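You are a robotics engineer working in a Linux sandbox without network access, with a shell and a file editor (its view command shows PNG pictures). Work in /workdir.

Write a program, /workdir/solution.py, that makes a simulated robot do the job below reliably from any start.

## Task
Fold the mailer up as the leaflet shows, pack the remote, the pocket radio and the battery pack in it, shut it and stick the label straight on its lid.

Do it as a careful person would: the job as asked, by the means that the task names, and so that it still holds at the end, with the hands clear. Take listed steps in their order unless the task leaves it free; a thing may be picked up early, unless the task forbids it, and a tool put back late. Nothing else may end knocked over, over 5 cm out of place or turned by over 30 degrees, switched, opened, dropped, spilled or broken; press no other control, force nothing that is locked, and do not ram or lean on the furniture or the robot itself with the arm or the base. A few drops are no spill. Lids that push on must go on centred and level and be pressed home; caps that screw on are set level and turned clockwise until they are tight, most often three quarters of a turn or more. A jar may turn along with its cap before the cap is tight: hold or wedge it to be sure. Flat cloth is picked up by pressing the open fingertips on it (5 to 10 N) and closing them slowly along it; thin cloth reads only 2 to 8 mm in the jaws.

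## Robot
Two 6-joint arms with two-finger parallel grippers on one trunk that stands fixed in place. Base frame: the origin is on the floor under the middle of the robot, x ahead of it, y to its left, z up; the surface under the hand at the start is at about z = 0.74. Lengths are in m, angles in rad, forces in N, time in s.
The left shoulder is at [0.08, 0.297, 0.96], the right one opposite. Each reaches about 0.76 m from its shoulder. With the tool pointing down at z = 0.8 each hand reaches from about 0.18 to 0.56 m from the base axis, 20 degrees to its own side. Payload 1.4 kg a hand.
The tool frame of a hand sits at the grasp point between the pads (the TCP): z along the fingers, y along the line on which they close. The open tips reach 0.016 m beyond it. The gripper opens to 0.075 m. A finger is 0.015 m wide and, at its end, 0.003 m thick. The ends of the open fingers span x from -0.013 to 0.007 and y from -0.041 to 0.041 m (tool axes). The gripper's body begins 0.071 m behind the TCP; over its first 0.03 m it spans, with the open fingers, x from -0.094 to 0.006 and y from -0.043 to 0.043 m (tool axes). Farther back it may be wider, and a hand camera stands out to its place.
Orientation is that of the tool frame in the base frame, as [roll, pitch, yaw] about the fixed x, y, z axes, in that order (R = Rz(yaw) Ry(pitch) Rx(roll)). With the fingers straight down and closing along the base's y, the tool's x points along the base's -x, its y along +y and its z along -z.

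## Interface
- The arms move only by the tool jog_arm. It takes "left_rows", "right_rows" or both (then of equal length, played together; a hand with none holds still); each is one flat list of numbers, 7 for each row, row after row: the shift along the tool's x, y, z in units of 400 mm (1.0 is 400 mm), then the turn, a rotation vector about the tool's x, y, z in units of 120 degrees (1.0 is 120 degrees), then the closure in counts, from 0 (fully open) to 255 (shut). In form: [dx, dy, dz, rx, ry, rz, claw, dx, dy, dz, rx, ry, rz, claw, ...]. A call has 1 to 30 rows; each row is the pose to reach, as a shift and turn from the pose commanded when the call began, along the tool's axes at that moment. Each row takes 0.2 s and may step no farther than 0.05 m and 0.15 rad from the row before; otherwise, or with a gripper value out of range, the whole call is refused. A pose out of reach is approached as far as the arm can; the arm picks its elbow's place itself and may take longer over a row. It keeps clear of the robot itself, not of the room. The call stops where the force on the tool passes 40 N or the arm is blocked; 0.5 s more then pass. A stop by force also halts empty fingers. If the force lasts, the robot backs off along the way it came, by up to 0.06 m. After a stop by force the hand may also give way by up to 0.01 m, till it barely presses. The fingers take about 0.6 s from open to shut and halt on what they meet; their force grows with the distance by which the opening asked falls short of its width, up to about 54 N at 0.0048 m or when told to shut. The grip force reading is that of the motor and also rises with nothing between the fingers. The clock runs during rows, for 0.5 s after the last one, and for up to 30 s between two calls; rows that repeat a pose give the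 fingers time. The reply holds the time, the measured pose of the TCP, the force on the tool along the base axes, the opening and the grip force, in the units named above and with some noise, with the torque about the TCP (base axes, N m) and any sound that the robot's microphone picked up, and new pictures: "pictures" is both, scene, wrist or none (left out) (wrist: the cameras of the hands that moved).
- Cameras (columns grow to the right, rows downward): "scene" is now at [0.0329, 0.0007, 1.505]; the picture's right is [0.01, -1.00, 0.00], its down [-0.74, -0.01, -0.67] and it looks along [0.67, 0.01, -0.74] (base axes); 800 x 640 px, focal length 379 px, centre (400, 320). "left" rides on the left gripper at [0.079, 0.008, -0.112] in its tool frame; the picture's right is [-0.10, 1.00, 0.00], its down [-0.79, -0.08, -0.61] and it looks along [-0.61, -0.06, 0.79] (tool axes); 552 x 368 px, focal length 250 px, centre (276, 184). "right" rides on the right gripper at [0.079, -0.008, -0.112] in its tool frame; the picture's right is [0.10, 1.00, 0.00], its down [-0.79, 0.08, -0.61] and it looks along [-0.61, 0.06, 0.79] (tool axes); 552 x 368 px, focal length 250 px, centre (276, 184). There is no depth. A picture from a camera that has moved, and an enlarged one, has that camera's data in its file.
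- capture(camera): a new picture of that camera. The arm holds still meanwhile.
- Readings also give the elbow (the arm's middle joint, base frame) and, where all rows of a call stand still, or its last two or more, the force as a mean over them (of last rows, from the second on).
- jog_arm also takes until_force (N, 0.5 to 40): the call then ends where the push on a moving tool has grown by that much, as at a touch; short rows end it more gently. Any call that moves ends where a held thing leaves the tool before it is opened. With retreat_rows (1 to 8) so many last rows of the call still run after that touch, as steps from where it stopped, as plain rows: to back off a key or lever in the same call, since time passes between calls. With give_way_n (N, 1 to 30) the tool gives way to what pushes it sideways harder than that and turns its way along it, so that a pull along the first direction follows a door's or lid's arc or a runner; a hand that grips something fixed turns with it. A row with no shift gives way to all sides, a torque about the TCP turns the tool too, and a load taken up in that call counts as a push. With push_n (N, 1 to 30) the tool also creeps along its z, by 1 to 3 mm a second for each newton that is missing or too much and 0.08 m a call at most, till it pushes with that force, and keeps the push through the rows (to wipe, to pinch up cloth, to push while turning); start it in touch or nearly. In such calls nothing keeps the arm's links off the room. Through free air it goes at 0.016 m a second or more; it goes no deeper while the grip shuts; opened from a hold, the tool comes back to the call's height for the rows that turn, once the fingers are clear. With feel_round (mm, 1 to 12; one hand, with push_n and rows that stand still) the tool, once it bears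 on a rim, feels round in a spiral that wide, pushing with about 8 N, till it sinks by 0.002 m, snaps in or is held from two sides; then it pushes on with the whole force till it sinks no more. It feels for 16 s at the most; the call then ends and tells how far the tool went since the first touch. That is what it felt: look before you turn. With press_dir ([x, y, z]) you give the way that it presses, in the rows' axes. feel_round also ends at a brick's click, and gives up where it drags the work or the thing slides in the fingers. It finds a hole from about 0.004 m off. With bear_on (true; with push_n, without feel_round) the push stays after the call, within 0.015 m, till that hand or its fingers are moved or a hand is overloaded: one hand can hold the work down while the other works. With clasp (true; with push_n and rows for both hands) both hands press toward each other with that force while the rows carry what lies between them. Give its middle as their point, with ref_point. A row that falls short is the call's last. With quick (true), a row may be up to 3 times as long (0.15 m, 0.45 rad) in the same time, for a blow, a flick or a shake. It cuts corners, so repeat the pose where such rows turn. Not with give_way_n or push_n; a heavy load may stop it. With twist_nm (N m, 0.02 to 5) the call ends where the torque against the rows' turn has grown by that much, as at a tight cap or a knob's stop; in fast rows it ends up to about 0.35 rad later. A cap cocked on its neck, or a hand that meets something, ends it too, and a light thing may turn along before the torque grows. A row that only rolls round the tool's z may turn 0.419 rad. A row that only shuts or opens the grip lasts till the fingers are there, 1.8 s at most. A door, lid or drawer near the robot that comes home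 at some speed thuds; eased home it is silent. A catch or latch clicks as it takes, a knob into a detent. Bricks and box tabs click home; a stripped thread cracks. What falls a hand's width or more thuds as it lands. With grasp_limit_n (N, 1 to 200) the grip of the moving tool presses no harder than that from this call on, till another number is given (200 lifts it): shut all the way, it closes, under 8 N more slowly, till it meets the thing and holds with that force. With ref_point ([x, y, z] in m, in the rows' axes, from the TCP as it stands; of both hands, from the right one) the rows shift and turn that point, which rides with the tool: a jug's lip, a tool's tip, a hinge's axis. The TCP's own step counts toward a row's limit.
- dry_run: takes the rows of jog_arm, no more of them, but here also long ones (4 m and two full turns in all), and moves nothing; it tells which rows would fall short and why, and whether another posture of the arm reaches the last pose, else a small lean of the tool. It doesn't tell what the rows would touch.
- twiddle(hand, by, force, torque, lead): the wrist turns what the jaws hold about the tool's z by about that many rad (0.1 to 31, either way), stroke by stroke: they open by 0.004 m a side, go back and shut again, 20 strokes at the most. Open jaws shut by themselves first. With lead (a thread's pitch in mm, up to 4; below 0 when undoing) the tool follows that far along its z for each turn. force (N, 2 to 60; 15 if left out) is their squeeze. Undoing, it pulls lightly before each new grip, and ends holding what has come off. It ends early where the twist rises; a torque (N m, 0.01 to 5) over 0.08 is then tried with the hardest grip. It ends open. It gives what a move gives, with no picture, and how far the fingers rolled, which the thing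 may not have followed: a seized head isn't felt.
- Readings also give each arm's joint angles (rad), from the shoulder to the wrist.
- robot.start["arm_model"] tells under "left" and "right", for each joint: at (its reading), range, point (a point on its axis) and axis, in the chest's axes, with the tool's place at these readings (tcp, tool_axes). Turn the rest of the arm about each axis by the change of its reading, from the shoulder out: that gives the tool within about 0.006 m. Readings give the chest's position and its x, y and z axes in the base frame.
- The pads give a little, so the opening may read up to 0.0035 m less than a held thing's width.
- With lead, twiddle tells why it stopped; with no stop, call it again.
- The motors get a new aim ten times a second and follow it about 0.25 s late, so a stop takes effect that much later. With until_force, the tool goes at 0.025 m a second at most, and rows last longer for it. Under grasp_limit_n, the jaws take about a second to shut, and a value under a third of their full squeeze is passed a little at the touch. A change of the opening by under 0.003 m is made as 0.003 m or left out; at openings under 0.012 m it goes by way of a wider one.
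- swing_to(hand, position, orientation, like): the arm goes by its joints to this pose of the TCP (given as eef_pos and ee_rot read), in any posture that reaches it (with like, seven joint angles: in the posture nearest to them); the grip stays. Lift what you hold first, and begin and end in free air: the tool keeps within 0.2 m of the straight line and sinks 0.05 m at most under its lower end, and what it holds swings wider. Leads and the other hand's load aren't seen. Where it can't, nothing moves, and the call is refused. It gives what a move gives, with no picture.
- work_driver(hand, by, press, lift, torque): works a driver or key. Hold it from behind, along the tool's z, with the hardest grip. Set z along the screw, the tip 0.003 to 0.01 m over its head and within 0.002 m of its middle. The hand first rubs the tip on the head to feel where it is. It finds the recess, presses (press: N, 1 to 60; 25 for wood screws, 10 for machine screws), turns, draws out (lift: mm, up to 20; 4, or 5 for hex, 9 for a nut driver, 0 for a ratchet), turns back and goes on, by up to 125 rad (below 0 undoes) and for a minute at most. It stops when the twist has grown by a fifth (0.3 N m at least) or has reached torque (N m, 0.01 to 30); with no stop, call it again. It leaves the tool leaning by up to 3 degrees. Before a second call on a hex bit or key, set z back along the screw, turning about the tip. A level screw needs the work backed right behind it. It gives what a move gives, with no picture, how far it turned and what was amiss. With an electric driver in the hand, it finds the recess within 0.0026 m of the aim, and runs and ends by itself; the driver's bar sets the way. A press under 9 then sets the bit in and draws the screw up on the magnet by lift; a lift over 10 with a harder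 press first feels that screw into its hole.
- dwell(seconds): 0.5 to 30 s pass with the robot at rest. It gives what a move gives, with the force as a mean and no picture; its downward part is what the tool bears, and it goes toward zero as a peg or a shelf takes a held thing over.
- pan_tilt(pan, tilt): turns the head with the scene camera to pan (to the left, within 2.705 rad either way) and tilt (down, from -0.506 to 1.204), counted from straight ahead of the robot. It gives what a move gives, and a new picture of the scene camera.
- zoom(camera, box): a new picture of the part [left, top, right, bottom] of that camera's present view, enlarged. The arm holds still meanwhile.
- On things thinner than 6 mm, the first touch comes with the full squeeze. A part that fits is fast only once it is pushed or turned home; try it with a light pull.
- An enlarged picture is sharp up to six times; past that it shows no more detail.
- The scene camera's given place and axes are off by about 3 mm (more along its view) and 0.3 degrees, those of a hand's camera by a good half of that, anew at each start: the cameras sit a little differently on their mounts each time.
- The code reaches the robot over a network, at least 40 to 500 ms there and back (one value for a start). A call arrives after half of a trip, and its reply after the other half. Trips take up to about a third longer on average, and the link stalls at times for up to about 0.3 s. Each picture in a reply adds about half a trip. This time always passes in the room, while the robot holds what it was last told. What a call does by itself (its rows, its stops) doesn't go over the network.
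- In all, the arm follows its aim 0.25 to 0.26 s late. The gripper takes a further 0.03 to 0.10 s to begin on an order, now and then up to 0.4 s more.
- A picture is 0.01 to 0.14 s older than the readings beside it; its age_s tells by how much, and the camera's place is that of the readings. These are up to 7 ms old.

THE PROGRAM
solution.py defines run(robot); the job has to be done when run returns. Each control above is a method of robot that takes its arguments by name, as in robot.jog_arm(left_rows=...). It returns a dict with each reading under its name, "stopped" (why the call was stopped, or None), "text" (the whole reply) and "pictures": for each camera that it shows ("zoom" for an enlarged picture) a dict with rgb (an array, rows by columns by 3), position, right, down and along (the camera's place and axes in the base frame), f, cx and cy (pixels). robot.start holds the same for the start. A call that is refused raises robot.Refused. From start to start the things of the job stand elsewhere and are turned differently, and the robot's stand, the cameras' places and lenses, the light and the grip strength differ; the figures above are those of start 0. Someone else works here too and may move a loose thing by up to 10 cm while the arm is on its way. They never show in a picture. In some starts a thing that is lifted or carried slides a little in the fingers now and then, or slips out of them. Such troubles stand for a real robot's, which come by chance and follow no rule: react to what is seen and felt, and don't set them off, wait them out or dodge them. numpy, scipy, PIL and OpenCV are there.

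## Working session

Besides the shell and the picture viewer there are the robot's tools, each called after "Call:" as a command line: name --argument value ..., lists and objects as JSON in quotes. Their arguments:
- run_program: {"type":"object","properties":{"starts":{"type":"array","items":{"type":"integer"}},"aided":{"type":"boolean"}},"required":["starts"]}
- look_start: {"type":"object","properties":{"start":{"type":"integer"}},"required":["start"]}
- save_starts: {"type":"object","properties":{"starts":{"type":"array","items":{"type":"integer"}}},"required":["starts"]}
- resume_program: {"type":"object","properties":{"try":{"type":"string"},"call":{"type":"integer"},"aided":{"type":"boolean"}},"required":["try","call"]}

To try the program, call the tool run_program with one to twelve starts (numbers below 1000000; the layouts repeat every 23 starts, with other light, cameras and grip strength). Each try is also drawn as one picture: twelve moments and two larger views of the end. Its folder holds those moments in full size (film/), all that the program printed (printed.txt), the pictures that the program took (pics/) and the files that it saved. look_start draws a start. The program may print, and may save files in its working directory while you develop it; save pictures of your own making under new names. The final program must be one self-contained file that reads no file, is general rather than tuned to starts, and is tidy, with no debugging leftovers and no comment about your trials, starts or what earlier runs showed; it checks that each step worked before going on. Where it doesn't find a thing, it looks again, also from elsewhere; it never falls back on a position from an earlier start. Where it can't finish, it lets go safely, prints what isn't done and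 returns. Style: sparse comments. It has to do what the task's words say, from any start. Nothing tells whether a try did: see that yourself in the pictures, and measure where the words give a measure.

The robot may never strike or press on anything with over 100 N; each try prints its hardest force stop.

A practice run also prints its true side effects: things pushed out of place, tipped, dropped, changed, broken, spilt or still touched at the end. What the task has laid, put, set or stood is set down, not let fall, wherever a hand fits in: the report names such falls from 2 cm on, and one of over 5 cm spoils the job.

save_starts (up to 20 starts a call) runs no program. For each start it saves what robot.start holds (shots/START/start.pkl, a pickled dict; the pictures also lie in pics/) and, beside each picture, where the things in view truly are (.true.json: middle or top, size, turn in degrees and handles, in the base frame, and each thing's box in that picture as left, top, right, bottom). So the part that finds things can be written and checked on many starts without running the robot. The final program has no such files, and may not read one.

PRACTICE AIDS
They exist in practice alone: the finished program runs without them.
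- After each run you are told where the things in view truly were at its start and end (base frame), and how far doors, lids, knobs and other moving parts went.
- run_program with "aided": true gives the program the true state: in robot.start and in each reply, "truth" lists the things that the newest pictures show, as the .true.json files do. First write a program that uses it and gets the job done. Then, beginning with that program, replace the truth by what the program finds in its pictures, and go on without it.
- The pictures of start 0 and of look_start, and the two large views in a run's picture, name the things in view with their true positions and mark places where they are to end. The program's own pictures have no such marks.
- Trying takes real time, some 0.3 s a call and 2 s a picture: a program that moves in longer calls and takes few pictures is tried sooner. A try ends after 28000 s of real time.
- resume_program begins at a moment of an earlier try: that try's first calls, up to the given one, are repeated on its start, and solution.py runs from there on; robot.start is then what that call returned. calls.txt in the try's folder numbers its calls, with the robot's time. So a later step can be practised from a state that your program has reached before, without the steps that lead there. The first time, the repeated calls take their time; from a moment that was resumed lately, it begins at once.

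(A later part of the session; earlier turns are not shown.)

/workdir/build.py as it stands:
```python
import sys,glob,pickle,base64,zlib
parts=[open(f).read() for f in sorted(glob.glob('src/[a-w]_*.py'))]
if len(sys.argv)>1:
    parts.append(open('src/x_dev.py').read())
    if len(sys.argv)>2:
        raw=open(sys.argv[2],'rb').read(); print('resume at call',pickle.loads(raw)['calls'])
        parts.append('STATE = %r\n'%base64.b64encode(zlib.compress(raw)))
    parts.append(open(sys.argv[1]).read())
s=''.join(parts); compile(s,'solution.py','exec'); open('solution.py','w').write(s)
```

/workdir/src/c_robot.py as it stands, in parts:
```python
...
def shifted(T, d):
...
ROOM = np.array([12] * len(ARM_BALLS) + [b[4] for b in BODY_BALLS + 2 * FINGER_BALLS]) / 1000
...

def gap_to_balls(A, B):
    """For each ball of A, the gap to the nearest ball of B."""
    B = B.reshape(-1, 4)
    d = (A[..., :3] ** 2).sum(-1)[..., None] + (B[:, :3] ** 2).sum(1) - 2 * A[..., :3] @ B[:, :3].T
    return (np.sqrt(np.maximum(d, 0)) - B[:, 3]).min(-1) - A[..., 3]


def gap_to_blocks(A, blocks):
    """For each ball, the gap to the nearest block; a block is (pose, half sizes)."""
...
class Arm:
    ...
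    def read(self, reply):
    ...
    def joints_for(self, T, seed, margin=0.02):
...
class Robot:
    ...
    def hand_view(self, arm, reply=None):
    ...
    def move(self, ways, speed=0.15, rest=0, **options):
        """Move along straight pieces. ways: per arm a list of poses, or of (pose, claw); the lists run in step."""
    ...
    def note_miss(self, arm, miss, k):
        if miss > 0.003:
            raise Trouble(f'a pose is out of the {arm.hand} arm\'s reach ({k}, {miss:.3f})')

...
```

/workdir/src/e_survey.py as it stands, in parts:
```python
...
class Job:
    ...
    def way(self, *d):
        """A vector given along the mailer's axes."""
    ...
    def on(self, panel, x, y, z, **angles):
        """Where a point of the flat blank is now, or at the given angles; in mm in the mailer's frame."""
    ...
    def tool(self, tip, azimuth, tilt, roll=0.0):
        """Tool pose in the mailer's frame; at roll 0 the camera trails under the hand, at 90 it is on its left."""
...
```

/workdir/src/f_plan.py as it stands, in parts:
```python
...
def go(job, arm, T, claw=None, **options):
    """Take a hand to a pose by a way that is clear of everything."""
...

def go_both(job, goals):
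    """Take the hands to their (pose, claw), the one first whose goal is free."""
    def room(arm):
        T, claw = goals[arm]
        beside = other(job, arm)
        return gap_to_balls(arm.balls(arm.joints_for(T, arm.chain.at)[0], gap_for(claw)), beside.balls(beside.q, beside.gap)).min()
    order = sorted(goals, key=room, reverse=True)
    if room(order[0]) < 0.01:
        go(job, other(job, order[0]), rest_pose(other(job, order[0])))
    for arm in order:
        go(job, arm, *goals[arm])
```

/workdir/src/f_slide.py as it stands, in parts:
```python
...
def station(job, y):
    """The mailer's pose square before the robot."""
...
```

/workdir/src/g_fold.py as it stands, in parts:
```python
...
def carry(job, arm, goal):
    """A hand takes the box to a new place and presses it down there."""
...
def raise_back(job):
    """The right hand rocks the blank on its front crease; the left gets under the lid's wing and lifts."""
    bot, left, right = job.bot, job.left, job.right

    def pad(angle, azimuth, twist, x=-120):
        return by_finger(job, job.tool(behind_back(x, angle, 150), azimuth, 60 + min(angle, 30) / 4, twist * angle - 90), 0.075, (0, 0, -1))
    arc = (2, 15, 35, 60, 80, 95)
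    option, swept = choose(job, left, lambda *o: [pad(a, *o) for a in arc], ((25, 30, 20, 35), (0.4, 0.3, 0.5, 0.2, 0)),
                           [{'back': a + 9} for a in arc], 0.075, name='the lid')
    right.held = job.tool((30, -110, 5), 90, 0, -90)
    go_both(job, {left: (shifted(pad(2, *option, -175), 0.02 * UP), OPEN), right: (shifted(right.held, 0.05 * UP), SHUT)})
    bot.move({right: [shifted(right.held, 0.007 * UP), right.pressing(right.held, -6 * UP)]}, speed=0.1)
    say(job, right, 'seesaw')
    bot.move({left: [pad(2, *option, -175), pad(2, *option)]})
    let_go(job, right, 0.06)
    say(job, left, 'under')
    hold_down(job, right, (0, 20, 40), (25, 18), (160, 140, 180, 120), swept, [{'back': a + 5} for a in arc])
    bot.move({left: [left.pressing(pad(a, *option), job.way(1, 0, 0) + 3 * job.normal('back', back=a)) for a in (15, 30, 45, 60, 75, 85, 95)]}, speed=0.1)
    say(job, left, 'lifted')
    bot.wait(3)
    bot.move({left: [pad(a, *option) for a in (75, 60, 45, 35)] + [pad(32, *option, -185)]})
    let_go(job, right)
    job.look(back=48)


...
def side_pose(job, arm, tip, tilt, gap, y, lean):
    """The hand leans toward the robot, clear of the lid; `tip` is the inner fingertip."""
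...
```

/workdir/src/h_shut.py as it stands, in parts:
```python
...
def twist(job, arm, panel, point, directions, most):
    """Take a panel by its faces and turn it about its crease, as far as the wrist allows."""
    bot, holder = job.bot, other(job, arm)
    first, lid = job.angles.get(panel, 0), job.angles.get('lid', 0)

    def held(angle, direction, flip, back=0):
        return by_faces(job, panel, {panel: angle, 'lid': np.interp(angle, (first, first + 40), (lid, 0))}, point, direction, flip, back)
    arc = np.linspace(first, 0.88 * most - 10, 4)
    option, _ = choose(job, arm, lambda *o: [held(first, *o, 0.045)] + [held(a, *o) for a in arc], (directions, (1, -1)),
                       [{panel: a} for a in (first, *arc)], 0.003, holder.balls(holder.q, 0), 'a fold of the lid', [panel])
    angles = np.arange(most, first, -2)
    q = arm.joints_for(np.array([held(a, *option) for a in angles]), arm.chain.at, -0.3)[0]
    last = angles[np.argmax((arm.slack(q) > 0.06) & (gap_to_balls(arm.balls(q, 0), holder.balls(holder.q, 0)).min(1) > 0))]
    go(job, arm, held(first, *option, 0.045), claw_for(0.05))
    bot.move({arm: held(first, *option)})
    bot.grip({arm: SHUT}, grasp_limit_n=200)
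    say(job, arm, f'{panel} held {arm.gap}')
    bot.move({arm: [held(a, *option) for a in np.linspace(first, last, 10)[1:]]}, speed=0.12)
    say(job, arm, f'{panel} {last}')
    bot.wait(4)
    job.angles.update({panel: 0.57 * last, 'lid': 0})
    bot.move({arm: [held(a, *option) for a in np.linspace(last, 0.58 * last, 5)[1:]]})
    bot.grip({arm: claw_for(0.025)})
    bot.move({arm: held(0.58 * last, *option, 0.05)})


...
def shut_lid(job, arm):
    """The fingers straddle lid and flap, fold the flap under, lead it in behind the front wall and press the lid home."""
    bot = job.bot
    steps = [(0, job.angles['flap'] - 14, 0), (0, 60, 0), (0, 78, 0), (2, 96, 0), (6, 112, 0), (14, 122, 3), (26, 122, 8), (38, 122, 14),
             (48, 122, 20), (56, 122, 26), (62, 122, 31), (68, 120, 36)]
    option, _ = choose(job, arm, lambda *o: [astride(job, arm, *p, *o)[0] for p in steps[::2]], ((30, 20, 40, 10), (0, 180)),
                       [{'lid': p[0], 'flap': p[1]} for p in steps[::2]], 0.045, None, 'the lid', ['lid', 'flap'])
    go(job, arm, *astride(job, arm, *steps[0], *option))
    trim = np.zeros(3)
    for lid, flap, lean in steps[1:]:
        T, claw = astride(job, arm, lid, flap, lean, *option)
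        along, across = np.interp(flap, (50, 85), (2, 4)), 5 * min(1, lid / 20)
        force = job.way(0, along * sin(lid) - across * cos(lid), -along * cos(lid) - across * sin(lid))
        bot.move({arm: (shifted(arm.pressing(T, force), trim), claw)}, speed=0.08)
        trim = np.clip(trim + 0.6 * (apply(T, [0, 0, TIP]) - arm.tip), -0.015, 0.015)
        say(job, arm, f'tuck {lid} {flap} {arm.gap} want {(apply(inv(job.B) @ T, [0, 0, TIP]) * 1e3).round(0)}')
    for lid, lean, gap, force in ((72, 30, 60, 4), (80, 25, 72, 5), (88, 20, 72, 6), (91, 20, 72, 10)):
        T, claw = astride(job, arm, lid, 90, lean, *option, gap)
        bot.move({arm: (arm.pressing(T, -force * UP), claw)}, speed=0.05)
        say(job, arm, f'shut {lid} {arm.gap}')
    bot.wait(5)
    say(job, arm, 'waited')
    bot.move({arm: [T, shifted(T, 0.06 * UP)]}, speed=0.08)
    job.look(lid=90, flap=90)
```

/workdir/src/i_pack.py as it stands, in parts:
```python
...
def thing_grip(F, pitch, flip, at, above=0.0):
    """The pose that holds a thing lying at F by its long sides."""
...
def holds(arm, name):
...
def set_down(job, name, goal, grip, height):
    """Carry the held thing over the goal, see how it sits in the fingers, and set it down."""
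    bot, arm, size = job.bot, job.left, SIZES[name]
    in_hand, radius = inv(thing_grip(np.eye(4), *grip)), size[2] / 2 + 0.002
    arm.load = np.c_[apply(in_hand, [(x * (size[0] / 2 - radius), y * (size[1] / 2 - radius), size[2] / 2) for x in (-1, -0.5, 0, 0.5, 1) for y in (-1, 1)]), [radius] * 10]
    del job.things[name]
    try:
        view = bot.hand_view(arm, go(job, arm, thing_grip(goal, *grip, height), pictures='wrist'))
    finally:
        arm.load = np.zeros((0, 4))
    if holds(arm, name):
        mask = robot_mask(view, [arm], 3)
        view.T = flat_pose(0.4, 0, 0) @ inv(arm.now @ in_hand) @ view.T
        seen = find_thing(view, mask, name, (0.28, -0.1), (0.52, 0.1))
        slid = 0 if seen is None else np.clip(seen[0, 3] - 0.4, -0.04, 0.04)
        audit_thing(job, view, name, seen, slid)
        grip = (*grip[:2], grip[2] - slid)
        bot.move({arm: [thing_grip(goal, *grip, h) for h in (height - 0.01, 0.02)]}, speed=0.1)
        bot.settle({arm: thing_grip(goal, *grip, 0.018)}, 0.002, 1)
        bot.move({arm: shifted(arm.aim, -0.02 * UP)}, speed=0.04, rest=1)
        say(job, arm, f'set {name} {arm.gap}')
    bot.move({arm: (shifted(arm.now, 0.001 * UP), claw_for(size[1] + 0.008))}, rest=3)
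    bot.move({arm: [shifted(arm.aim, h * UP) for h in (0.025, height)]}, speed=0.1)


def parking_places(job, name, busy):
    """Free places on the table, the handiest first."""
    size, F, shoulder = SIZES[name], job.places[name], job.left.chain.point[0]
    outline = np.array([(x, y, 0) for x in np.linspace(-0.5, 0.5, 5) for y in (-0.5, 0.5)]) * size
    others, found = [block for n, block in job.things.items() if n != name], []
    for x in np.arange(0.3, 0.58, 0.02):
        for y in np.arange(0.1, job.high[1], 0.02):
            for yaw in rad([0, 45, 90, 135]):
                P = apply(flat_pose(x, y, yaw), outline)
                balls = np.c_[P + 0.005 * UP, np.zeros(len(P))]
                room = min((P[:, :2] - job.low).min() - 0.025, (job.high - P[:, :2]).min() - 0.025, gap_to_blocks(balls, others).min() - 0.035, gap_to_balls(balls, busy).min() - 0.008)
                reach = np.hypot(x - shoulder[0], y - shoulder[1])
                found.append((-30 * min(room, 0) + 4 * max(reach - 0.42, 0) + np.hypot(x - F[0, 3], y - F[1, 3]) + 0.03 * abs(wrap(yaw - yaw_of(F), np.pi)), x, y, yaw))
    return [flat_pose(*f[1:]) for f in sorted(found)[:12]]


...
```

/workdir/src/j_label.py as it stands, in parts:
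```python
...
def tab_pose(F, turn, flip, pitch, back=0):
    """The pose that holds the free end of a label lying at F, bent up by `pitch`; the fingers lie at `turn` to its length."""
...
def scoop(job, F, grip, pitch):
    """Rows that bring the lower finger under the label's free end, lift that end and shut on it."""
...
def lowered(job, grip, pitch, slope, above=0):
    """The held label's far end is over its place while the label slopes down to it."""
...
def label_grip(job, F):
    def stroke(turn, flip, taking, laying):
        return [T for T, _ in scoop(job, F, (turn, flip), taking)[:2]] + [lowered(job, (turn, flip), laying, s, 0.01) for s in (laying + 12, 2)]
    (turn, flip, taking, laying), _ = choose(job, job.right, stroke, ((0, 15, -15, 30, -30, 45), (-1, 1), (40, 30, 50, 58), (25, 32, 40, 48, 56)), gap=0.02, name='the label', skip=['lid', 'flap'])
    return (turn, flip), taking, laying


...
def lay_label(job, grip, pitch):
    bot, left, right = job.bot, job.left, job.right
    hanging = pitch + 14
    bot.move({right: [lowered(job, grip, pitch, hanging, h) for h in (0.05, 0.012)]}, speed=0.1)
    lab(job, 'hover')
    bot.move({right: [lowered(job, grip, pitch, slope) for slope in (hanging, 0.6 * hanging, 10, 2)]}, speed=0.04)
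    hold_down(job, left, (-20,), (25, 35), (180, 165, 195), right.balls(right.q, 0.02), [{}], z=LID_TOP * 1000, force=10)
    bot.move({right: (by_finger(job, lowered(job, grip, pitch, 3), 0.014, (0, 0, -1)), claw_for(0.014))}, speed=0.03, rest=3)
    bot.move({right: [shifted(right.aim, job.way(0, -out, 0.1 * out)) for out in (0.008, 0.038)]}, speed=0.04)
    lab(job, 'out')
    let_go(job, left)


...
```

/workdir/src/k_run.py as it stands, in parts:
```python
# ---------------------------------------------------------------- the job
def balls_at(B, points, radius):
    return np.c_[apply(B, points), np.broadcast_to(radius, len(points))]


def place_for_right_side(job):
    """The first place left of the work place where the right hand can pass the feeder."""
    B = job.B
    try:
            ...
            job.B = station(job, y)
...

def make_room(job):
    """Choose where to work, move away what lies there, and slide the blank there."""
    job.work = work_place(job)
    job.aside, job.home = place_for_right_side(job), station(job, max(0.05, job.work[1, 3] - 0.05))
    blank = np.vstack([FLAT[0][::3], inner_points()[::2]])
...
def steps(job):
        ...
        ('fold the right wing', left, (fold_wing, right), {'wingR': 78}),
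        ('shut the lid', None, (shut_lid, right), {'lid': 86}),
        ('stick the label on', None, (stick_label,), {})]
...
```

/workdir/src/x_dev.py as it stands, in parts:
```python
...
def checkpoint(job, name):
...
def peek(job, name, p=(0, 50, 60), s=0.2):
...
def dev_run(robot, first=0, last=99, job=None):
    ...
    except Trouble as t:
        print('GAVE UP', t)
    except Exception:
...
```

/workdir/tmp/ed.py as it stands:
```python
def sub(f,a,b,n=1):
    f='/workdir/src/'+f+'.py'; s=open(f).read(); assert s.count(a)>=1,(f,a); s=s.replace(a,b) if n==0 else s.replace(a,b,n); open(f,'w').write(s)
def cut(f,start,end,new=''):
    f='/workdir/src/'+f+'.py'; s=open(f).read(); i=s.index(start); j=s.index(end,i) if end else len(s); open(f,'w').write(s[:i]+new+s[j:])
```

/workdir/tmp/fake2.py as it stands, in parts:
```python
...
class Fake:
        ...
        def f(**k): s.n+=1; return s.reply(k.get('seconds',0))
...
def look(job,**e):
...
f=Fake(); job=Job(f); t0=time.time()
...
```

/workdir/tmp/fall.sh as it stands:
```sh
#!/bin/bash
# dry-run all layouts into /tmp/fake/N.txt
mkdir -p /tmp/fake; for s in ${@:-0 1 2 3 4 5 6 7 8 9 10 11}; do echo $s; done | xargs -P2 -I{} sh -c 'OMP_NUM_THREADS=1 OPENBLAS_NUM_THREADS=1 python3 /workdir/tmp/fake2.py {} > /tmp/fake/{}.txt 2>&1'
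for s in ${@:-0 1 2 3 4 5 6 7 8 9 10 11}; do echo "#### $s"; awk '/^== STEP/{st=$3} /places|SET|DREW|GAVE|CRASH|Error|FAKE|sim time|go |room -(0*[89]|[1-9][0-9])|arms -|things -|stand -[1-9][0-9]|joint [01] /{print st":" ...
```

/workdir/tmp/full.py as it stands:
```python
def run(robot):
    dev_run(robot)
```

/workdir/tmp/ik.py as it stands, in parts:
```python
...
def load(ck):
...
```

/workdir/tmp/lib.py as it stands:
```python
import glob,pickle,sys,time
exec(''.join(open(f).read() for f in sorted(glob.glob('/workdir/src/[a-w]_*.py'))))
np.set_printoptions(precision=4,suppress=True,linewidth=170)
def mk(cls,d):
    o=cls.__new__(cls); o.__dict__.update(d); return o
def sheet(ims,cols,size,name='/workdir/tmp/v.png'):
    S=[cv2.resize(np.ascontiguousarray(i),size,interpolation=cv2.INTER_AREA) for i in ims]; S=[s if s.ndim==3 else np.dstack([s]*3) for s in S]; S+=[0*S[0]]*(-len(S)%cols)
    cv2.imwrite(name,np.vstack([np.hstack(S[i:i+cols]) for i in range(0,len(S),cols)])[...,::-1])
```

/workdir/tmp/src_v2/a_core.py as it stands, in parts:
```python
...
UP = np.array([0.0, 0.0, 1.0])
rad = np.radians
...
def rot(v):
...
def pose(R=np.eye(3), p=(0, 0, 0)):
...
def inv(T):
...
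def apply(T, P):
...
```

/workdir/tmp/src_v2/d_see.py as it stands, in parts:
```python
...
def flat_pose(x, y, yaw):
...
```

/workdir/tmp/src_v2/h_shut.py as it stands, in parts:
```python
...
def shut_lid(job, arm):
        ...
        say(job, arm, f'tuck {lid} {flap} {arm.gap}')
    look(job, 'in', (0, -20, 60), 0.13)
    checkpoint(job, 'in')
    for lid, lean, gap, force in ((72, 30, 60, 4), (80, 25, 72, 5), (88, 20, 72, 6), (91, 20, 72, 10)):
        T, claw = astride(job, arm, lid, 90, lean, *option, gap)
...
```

```bash
cd /workdir; python3 - <<'E'
exec(open('/workdir/tmp/ed.py').read())
sub('g_fold',"""lambda *o: [pad(a, *o) for a in arc], ((25, 30, 20, 35), (0.4, 0.3, 0.5, 0.2, 0)),
                           [{'back': a + 9} for a in arc], 0.075""","""lambda *o: [pad(a, *o) for a in arc] + [shifted(pad(2, *o, -175), 0.02 * UP), pad(32, *o, -185)],
                           ((25, 30, 20, 35, 42), (0.4, 0.3, 0.5, 0.2, 0)), [{'back': a + 9} for a in arc], 0.075""")
sub('i_pack',"-30 * min(room, 0)","-300 * min(room, 0)")
sub('h_shut',"holder.balls(holder.q, 0)).min(1) > 0))]","holder.balls(holder.q, 0)).min(1) > 0.004))]")
cut('k_run','def place_for_right_side','def make_room','''def first_that_suits(job, places, suits):
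    """The first of these places for the mailer that passes the test, or else the last."""
    B = job.B
    try:
        for job.B in places:
            if suits(job):
                break
        return job.B
    finally:
        job.B = B


def passes_feeder(job):
    """Whether the right hand has room to get at the side and the back ear."""
    arm = job.right
    under = [side_pose(job, arm, (260, 0, 16), 58, 0, *place) for place in ((-15, 12), (-25, 20), (-35, 28))]
    balls = arm.balls(arm.joints_for(np.array(under + [job.tool((145, 100, 90), 190, 45, 135)]), arm.chain.at)[0], 0)
    room = (gap_to_blocks(balls, [job.things['feeder']]) - np.maximum(ROOM, 0)).min(1)
    return room[:3].max() > 0.012 and room[3] > 0.012


def label_fits(job):
    try:
        return bool(label_grip(job, job.places['label']))
    except Trouble:
        return False


def turn_for_label(job):
    places = [job.home @ pose(rot([0, 0, rad(a)])) for a in (0, 15, 30, -15, 42, -30, 0)]
    carry(job, job.left, first_that_suits(job, places, label_fits))


''')
sub('k_run',"job.aside, job.home = place_for_right_side(job), station(job, max(0.05, job.work[1, 3] - 0.05))","""job.aside = first_that_suits(job, [station(job, y) for y in np.arange(job.work[1, 3], 0.24, 0.02)], passes_feeder)
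    job.home = station(job, max(0.05, job.work[1, 3] - 0.05))""")
sub('k_run',"        ('shut the lid'","        ('turn the box for the label', left, (turn_for_label,), {}),\n        ('shut the lid'")
sub('j_label',"(25, 32, 40, 48, 56)), gap=0.02, name='the label', skip=['lid', 'flap'])","""(25, 32, 40, 48, 56)),
                                             [{'lid': 90, 'flap': 90}] * 4, 0.02, name='the label', skip=['lid', 'flap'], least=-0.008)""")
E
cat > tmp/t73.py <<'E'
exec(open('/workdir/tmp/lib.py').read())
exec(open('/workdir/src/x_dev.py').read())
st=pickle.load(open('shots/10/start.pkl','rb'))
class R: start=st
job=Job(R); job.B=flat_pose(0.39,0.05,-np.pi/2)
job.angles.update(front=78,back=81,bearR=-35)
print(job.on('bearR',145,90,-4,bearR=-60), job.on('bearR',145,90,-4,bearR=0), job.on('fearR',145,-90,-4,fearR=-25))
E
python3 tmp/t73.py
```

```text
[117.7369 109.2748  20.6533] [145.      73.4996  26.3195] [138.4594 -92.8837  21.9414]
```

```bash
cd /workdir; python3 - <<'E'
exec(open('/workdir/tmp/ed.py').read())
sub('k_run',"under + [job.tool((145, 100, 90), 190, 45, 135)]","under + [job.tool((130, 108, 21), 190, 42, 135)]")
sub('k_run',"room[3] > 0.012","room[3] > 0.004")
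E
tmp/fall.sh 1 4 10 0 | grep -v "SET"; grep -h "the label" /tmp/fake/*.txt | grep choose
```

```text
#### 1
1:places [0.39 0.13] [0.39 0.23] [0.39 0.08]
5:   call 73 rows 6 ['right'] joint 44 arms 395 stand 5 things -19 <<<<<<
5:   call 74 rows 17 ['left'] joint 9 arms 263 stand 5 things -9 <<<<<<
5:   call 75 rows 8 ['left'] joint 44 arms 261 stand 5 things -9 <<<<<<
5:   call 76 rows 8 ['left'] joint 44 arms 260 stand 5 things -9 <<<<<<
5:   call 77 rows 8 ['left'] joint 44 arms 258 stand 5 things -9 <<<<<<
5:   call 78 rows 7 ['left'] joint 44 arms 259 stand 5 things -9 <<<<<<
5:   call 79 rows 8 ['left'] joint 44 arms 258 stand 5 things -9 <<<<<<
5:   call 80 rows 8 ['left'] joint 44 arms 258 stand 5 things -9 <<<<<<
5:   call 81 rows 8 ['left'] joint 44 arms 258 stand 5 things -9 <<<<<<
5:   call 82 rows 10 ['left'] joint 9 arms 255 stand 5 things -9 <<<<<<
5:   call 83 rows 4 ['right'] joint 28 arms 291 stand 27 things -13 <<<<<<
13:  choose the side r [-15.0, 28.0] room -11 slack 0.70 feeder:-11@0/arm8
13:   call 134 rows 12 ['right'] joint 45 arms 141 stand 53 things -5 <<<<<<
13:   call 135 rows 3 ['left'] joint 32 arms 262 stand 68 things -5 <<<<<<
13:   call 136 rows 5 ['right'] joint 32 arms 231 stand 69 things -2 <<<<<<
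16:   call 153 rows 12 ['right'] joint 29 arms 150 stand 65 things -6 <<<<<<
21:  choose the battery pack l [3.0, 0.0, 0.0, 34.0, -1.0, 0.0] room -10 slack 0.37 topL:-10@3/fin15 innerL:-9@3/fin15 outerL:-6@3/fin15 bearL:-6@3/fi
25:  choose a wing r [55.0, 0.0] room -14 slack 0.64 flap:-14@1/fin10
28:sim time 895 calls 367 looks 37 cpu 23
#### 4
1:places [0.39 0.06] [0.39 0.14] [0.39 0.05]
7:  go left lack 3 ends [52, 13]
28:sim time 853 calls 352 looks 37 cpu 25
#### 10
1:places [0.39 0.  ] [0.39 0.08] [0.39 0.05]
28:GAVE UP a pose is out of the right arm's reach (1, 0.005)
28:sim time 831 calls 354 looks 37 cpu 22
#### 0
1:places [0.39 0.03] [0.39 0.19] [0.39 0.05]
20:  choose the radio l [0.0, 0.0, 0.0, 34.0, -1.0, 0.0] room -12 slack 0.54 outerL:-12@3/body12 topL:-11@3/body12 fearL:-8@3/body12 innerL:-6@3/body1
28:sim time 880 calls 361 looks 39 cpu 27
  choose the label r [0.0, -1.0, 40.0, 40.0] room 20 slack 0.06
  choose the label r [0.0, -1.0, 40.0, 40.0] room 20 slack 0.06
  choose the label r [0.0, -1.0, 58.0, 40.0] room 14 slack 0.33
  choose the label r [0.0, -1.0, 58.0, 40.0] room 14 slack 0.33
  choose the label r [0.0, 1.0, 50.0, 32.0] room 16 slack 0.05
  choose the label r [0.0, 1.0, 50.0, 32.0] room 16 slack 0.05
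  choose the label r [-15.0, -1.0, 40.0, 40.0] room 15 slack 0.32
  choose the label r [0.0, -1.0, 40.0, 40.0] room 20 slack 0.38
  choose the label r [0.0, -1.0, 40.0, 40.0] room 20 slack 0.26
  choose the label r [0.0, -1.0, 40.0, 40.0] room 20 slack 0.74
  choose the label r [0.0, -1.0, 40.0, 40.0] room 20 slack 0.74
  choose the label r [0.0, -1.0, 40.0, 40.0] room 20 slack 0.74
  choose the label r [0.0, -1.0, 40.0, 32.0] room 16 slack 0.30
  choose the label r [-15.0, -1.0, 40.0, 40.0] room 15 slack 0.24
  choose the label r [0.0, -1.0, 40.0, 40.0] room 20 slack 0.68
  choose the label r [0.0, -1.0, 50.0, 32.0] room 16 slack 0.30
```

```bash
cd /workdir; python3 - <<'E'
exec(open('/workdir/tmp/ed.py').read())
sub('j_label',"""    bot.move({right: [lowered(job, grip, pitch, hanging, h) for h in (0.05, 0.012)]}, speed=0.1)
""","""    label = balls_at(inv(tab_pose(np.eye(4), *grip, 0)), [(x, y, 0) for x in (-0.025, 0.025) for y in (-0.015, 0.015, 0.045)], 0.016)
    go_laden(job, right, lowered(job, grip, pitch, hanging, 0.04), label)
    bot.move({right: lowered(job, grip, pitch, hanging, 0.012)}, speed=0.1)
""")
cut('k_run','def balls_at','def first_that')
sub('c_robot','def gap_to_balls','''def balls_at(T, points, radius):
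    return np.c_[apply(T, points), np.broadcast_to(radius, len(points))]


def gap_to_balls''')
sub('f_plan','def go_both','''def go_laden(job, arm, T, load, **options):
    """The same with a thing in the fingers, given as balls in the tool frame."""
    arm.load = load
    try:
        return go(job, arm, T, **options)
    finally:
        arm.load = load[:0]


def go_both''')
cut('i_pack',"    arm.load = np.c_","    if holds(arm, name):","""    load = balls_at(in_hand, [(x * (size[0] / 2 - radius), y * (size[1] / 2 - radius), size[2] / 2) for x in (-1, -0.5, 0, 0.5, 1) for y in (-1, 1)], radius)
    del job.things[name]
    view = bot.hand_view(arm, go_laden(job, arm, thing_grip(goal, *grip, height), load, pictures='wrist'))
""")
sub('h_shut',"""    look(job, 'in', (0, -20, 60), 0.13)
    checkpoint(job, 'in')
""","""    peek(job, 'in', (0, -20, 60), 0.13)
""")
E
grep -n "checkpoint\|sync()\|wsnap\| look(job" src/[a-w]*.py; tmp/fall.sh 10 5 | grep -v "SET"; python3 build.py tmp/full.py
```

```text
#### 10
1:places [0.39 0.  ] [0.39 0.08] [0.39 0.05]
28:GAVE UP a pose is out of the right arm's reach (1, 0.005)
28:sim time 830 calls 355 looks 37 cpu 23
#### 5
1:places [0.39 0.  ] [0.39 0.04] [0.39 0.05]
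28:sim time 871 calls 363 looks 36 cpu 27
Traceback (most recent call last):
  File "<stdin>", line 27, in <module>
  File "<string>", line 2, in sub
AssertionError: ('/workdir/src/h_shut.py', "    look(job, 'in', (0, -20, 60), 0.13)\n    checkpoint(job, 'in')\n")
```

```bash
cd /workdir; python3 - <<'E'
exec(open('/workdir/tmp/ed.py').read())
sub('h_shut',"    for lid, lean, gap, force in","    peek(job, 'in', (0, -20, 60), 0.13)\n    for lid, lean, gap, force in")
sub('x_dev',"        print('GAVE UP', t)","        print('GAVE UP', t, [f'{f.name}:{f.lineno}' for f in _tb.extract_tb(t.__traceback__)][1:])")
E
tmp/fall.sh 10 | tail -3 | cut -c1-250; grep GAVE /tmp/fake/10.txt
```

```text
21:  SET battery pack [0.369 0.102]
28:GAVE UP a pose is out of the right arm's reach (1, 0.005) ['insist:69', 'stick_label:2129', 'lay_label:2105', 'move:506', 'note_miss:512']
28:sim time 830 calls 355 looks 37 cpu 21
GAVE UP a pose is out of the right arm's reach (1, 0.005) ['insist:69', 'stick_label:2129', 'lay_label:2105', 'move:506', 'note_miss:512']
```

```bash
cd /workdir; python3 - <<'E'
exec(open('/workdir/tmp/ed.py').read())
sub('c_robot',"if miss > 0.003:","if miss > 0.008:")
sub('j_label',"""        return [T for T, _ in scoop(job, F, (turn, flip), taking)[:2]] + [lowered(job, (turn, flip), laying, s, 0.01) for s in (laying + 12, 2)]""",
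"""        return ([T for T, _ in scoop(job, F, (turn, flip), taking)[:2]] + [lowered(job, (turn, flip), laying, s, 0.01) for s in (laying + 12, 2)]
                + [shifted(lowered(job, (turn, flip), laying, 2, 0.01), job.way(0, -0.038, 0))])""")
sub('j_label',"'flap': 90}] * 4","'flap': 90}] * 5")
E
tmp/fall.sh 10 5 | tail -3 | cut -c1-250; grep "GAVE\|label r" /tmp/fake/10.txt;  python3 build.py tmp/full.py
```

```text
20:  SET radio [0.371 0.012]
21:  SET battery pack [0.369 0.092]
28:sim time 871 calls 363 looks 36 cpu 24
  choose the label r [15.0, 1.0, 58.0, 40.0] room 8 slack 0.11
  choose the label r [15.0, 1.0, 58.0, 40.0] room 8 slack 0.11
```

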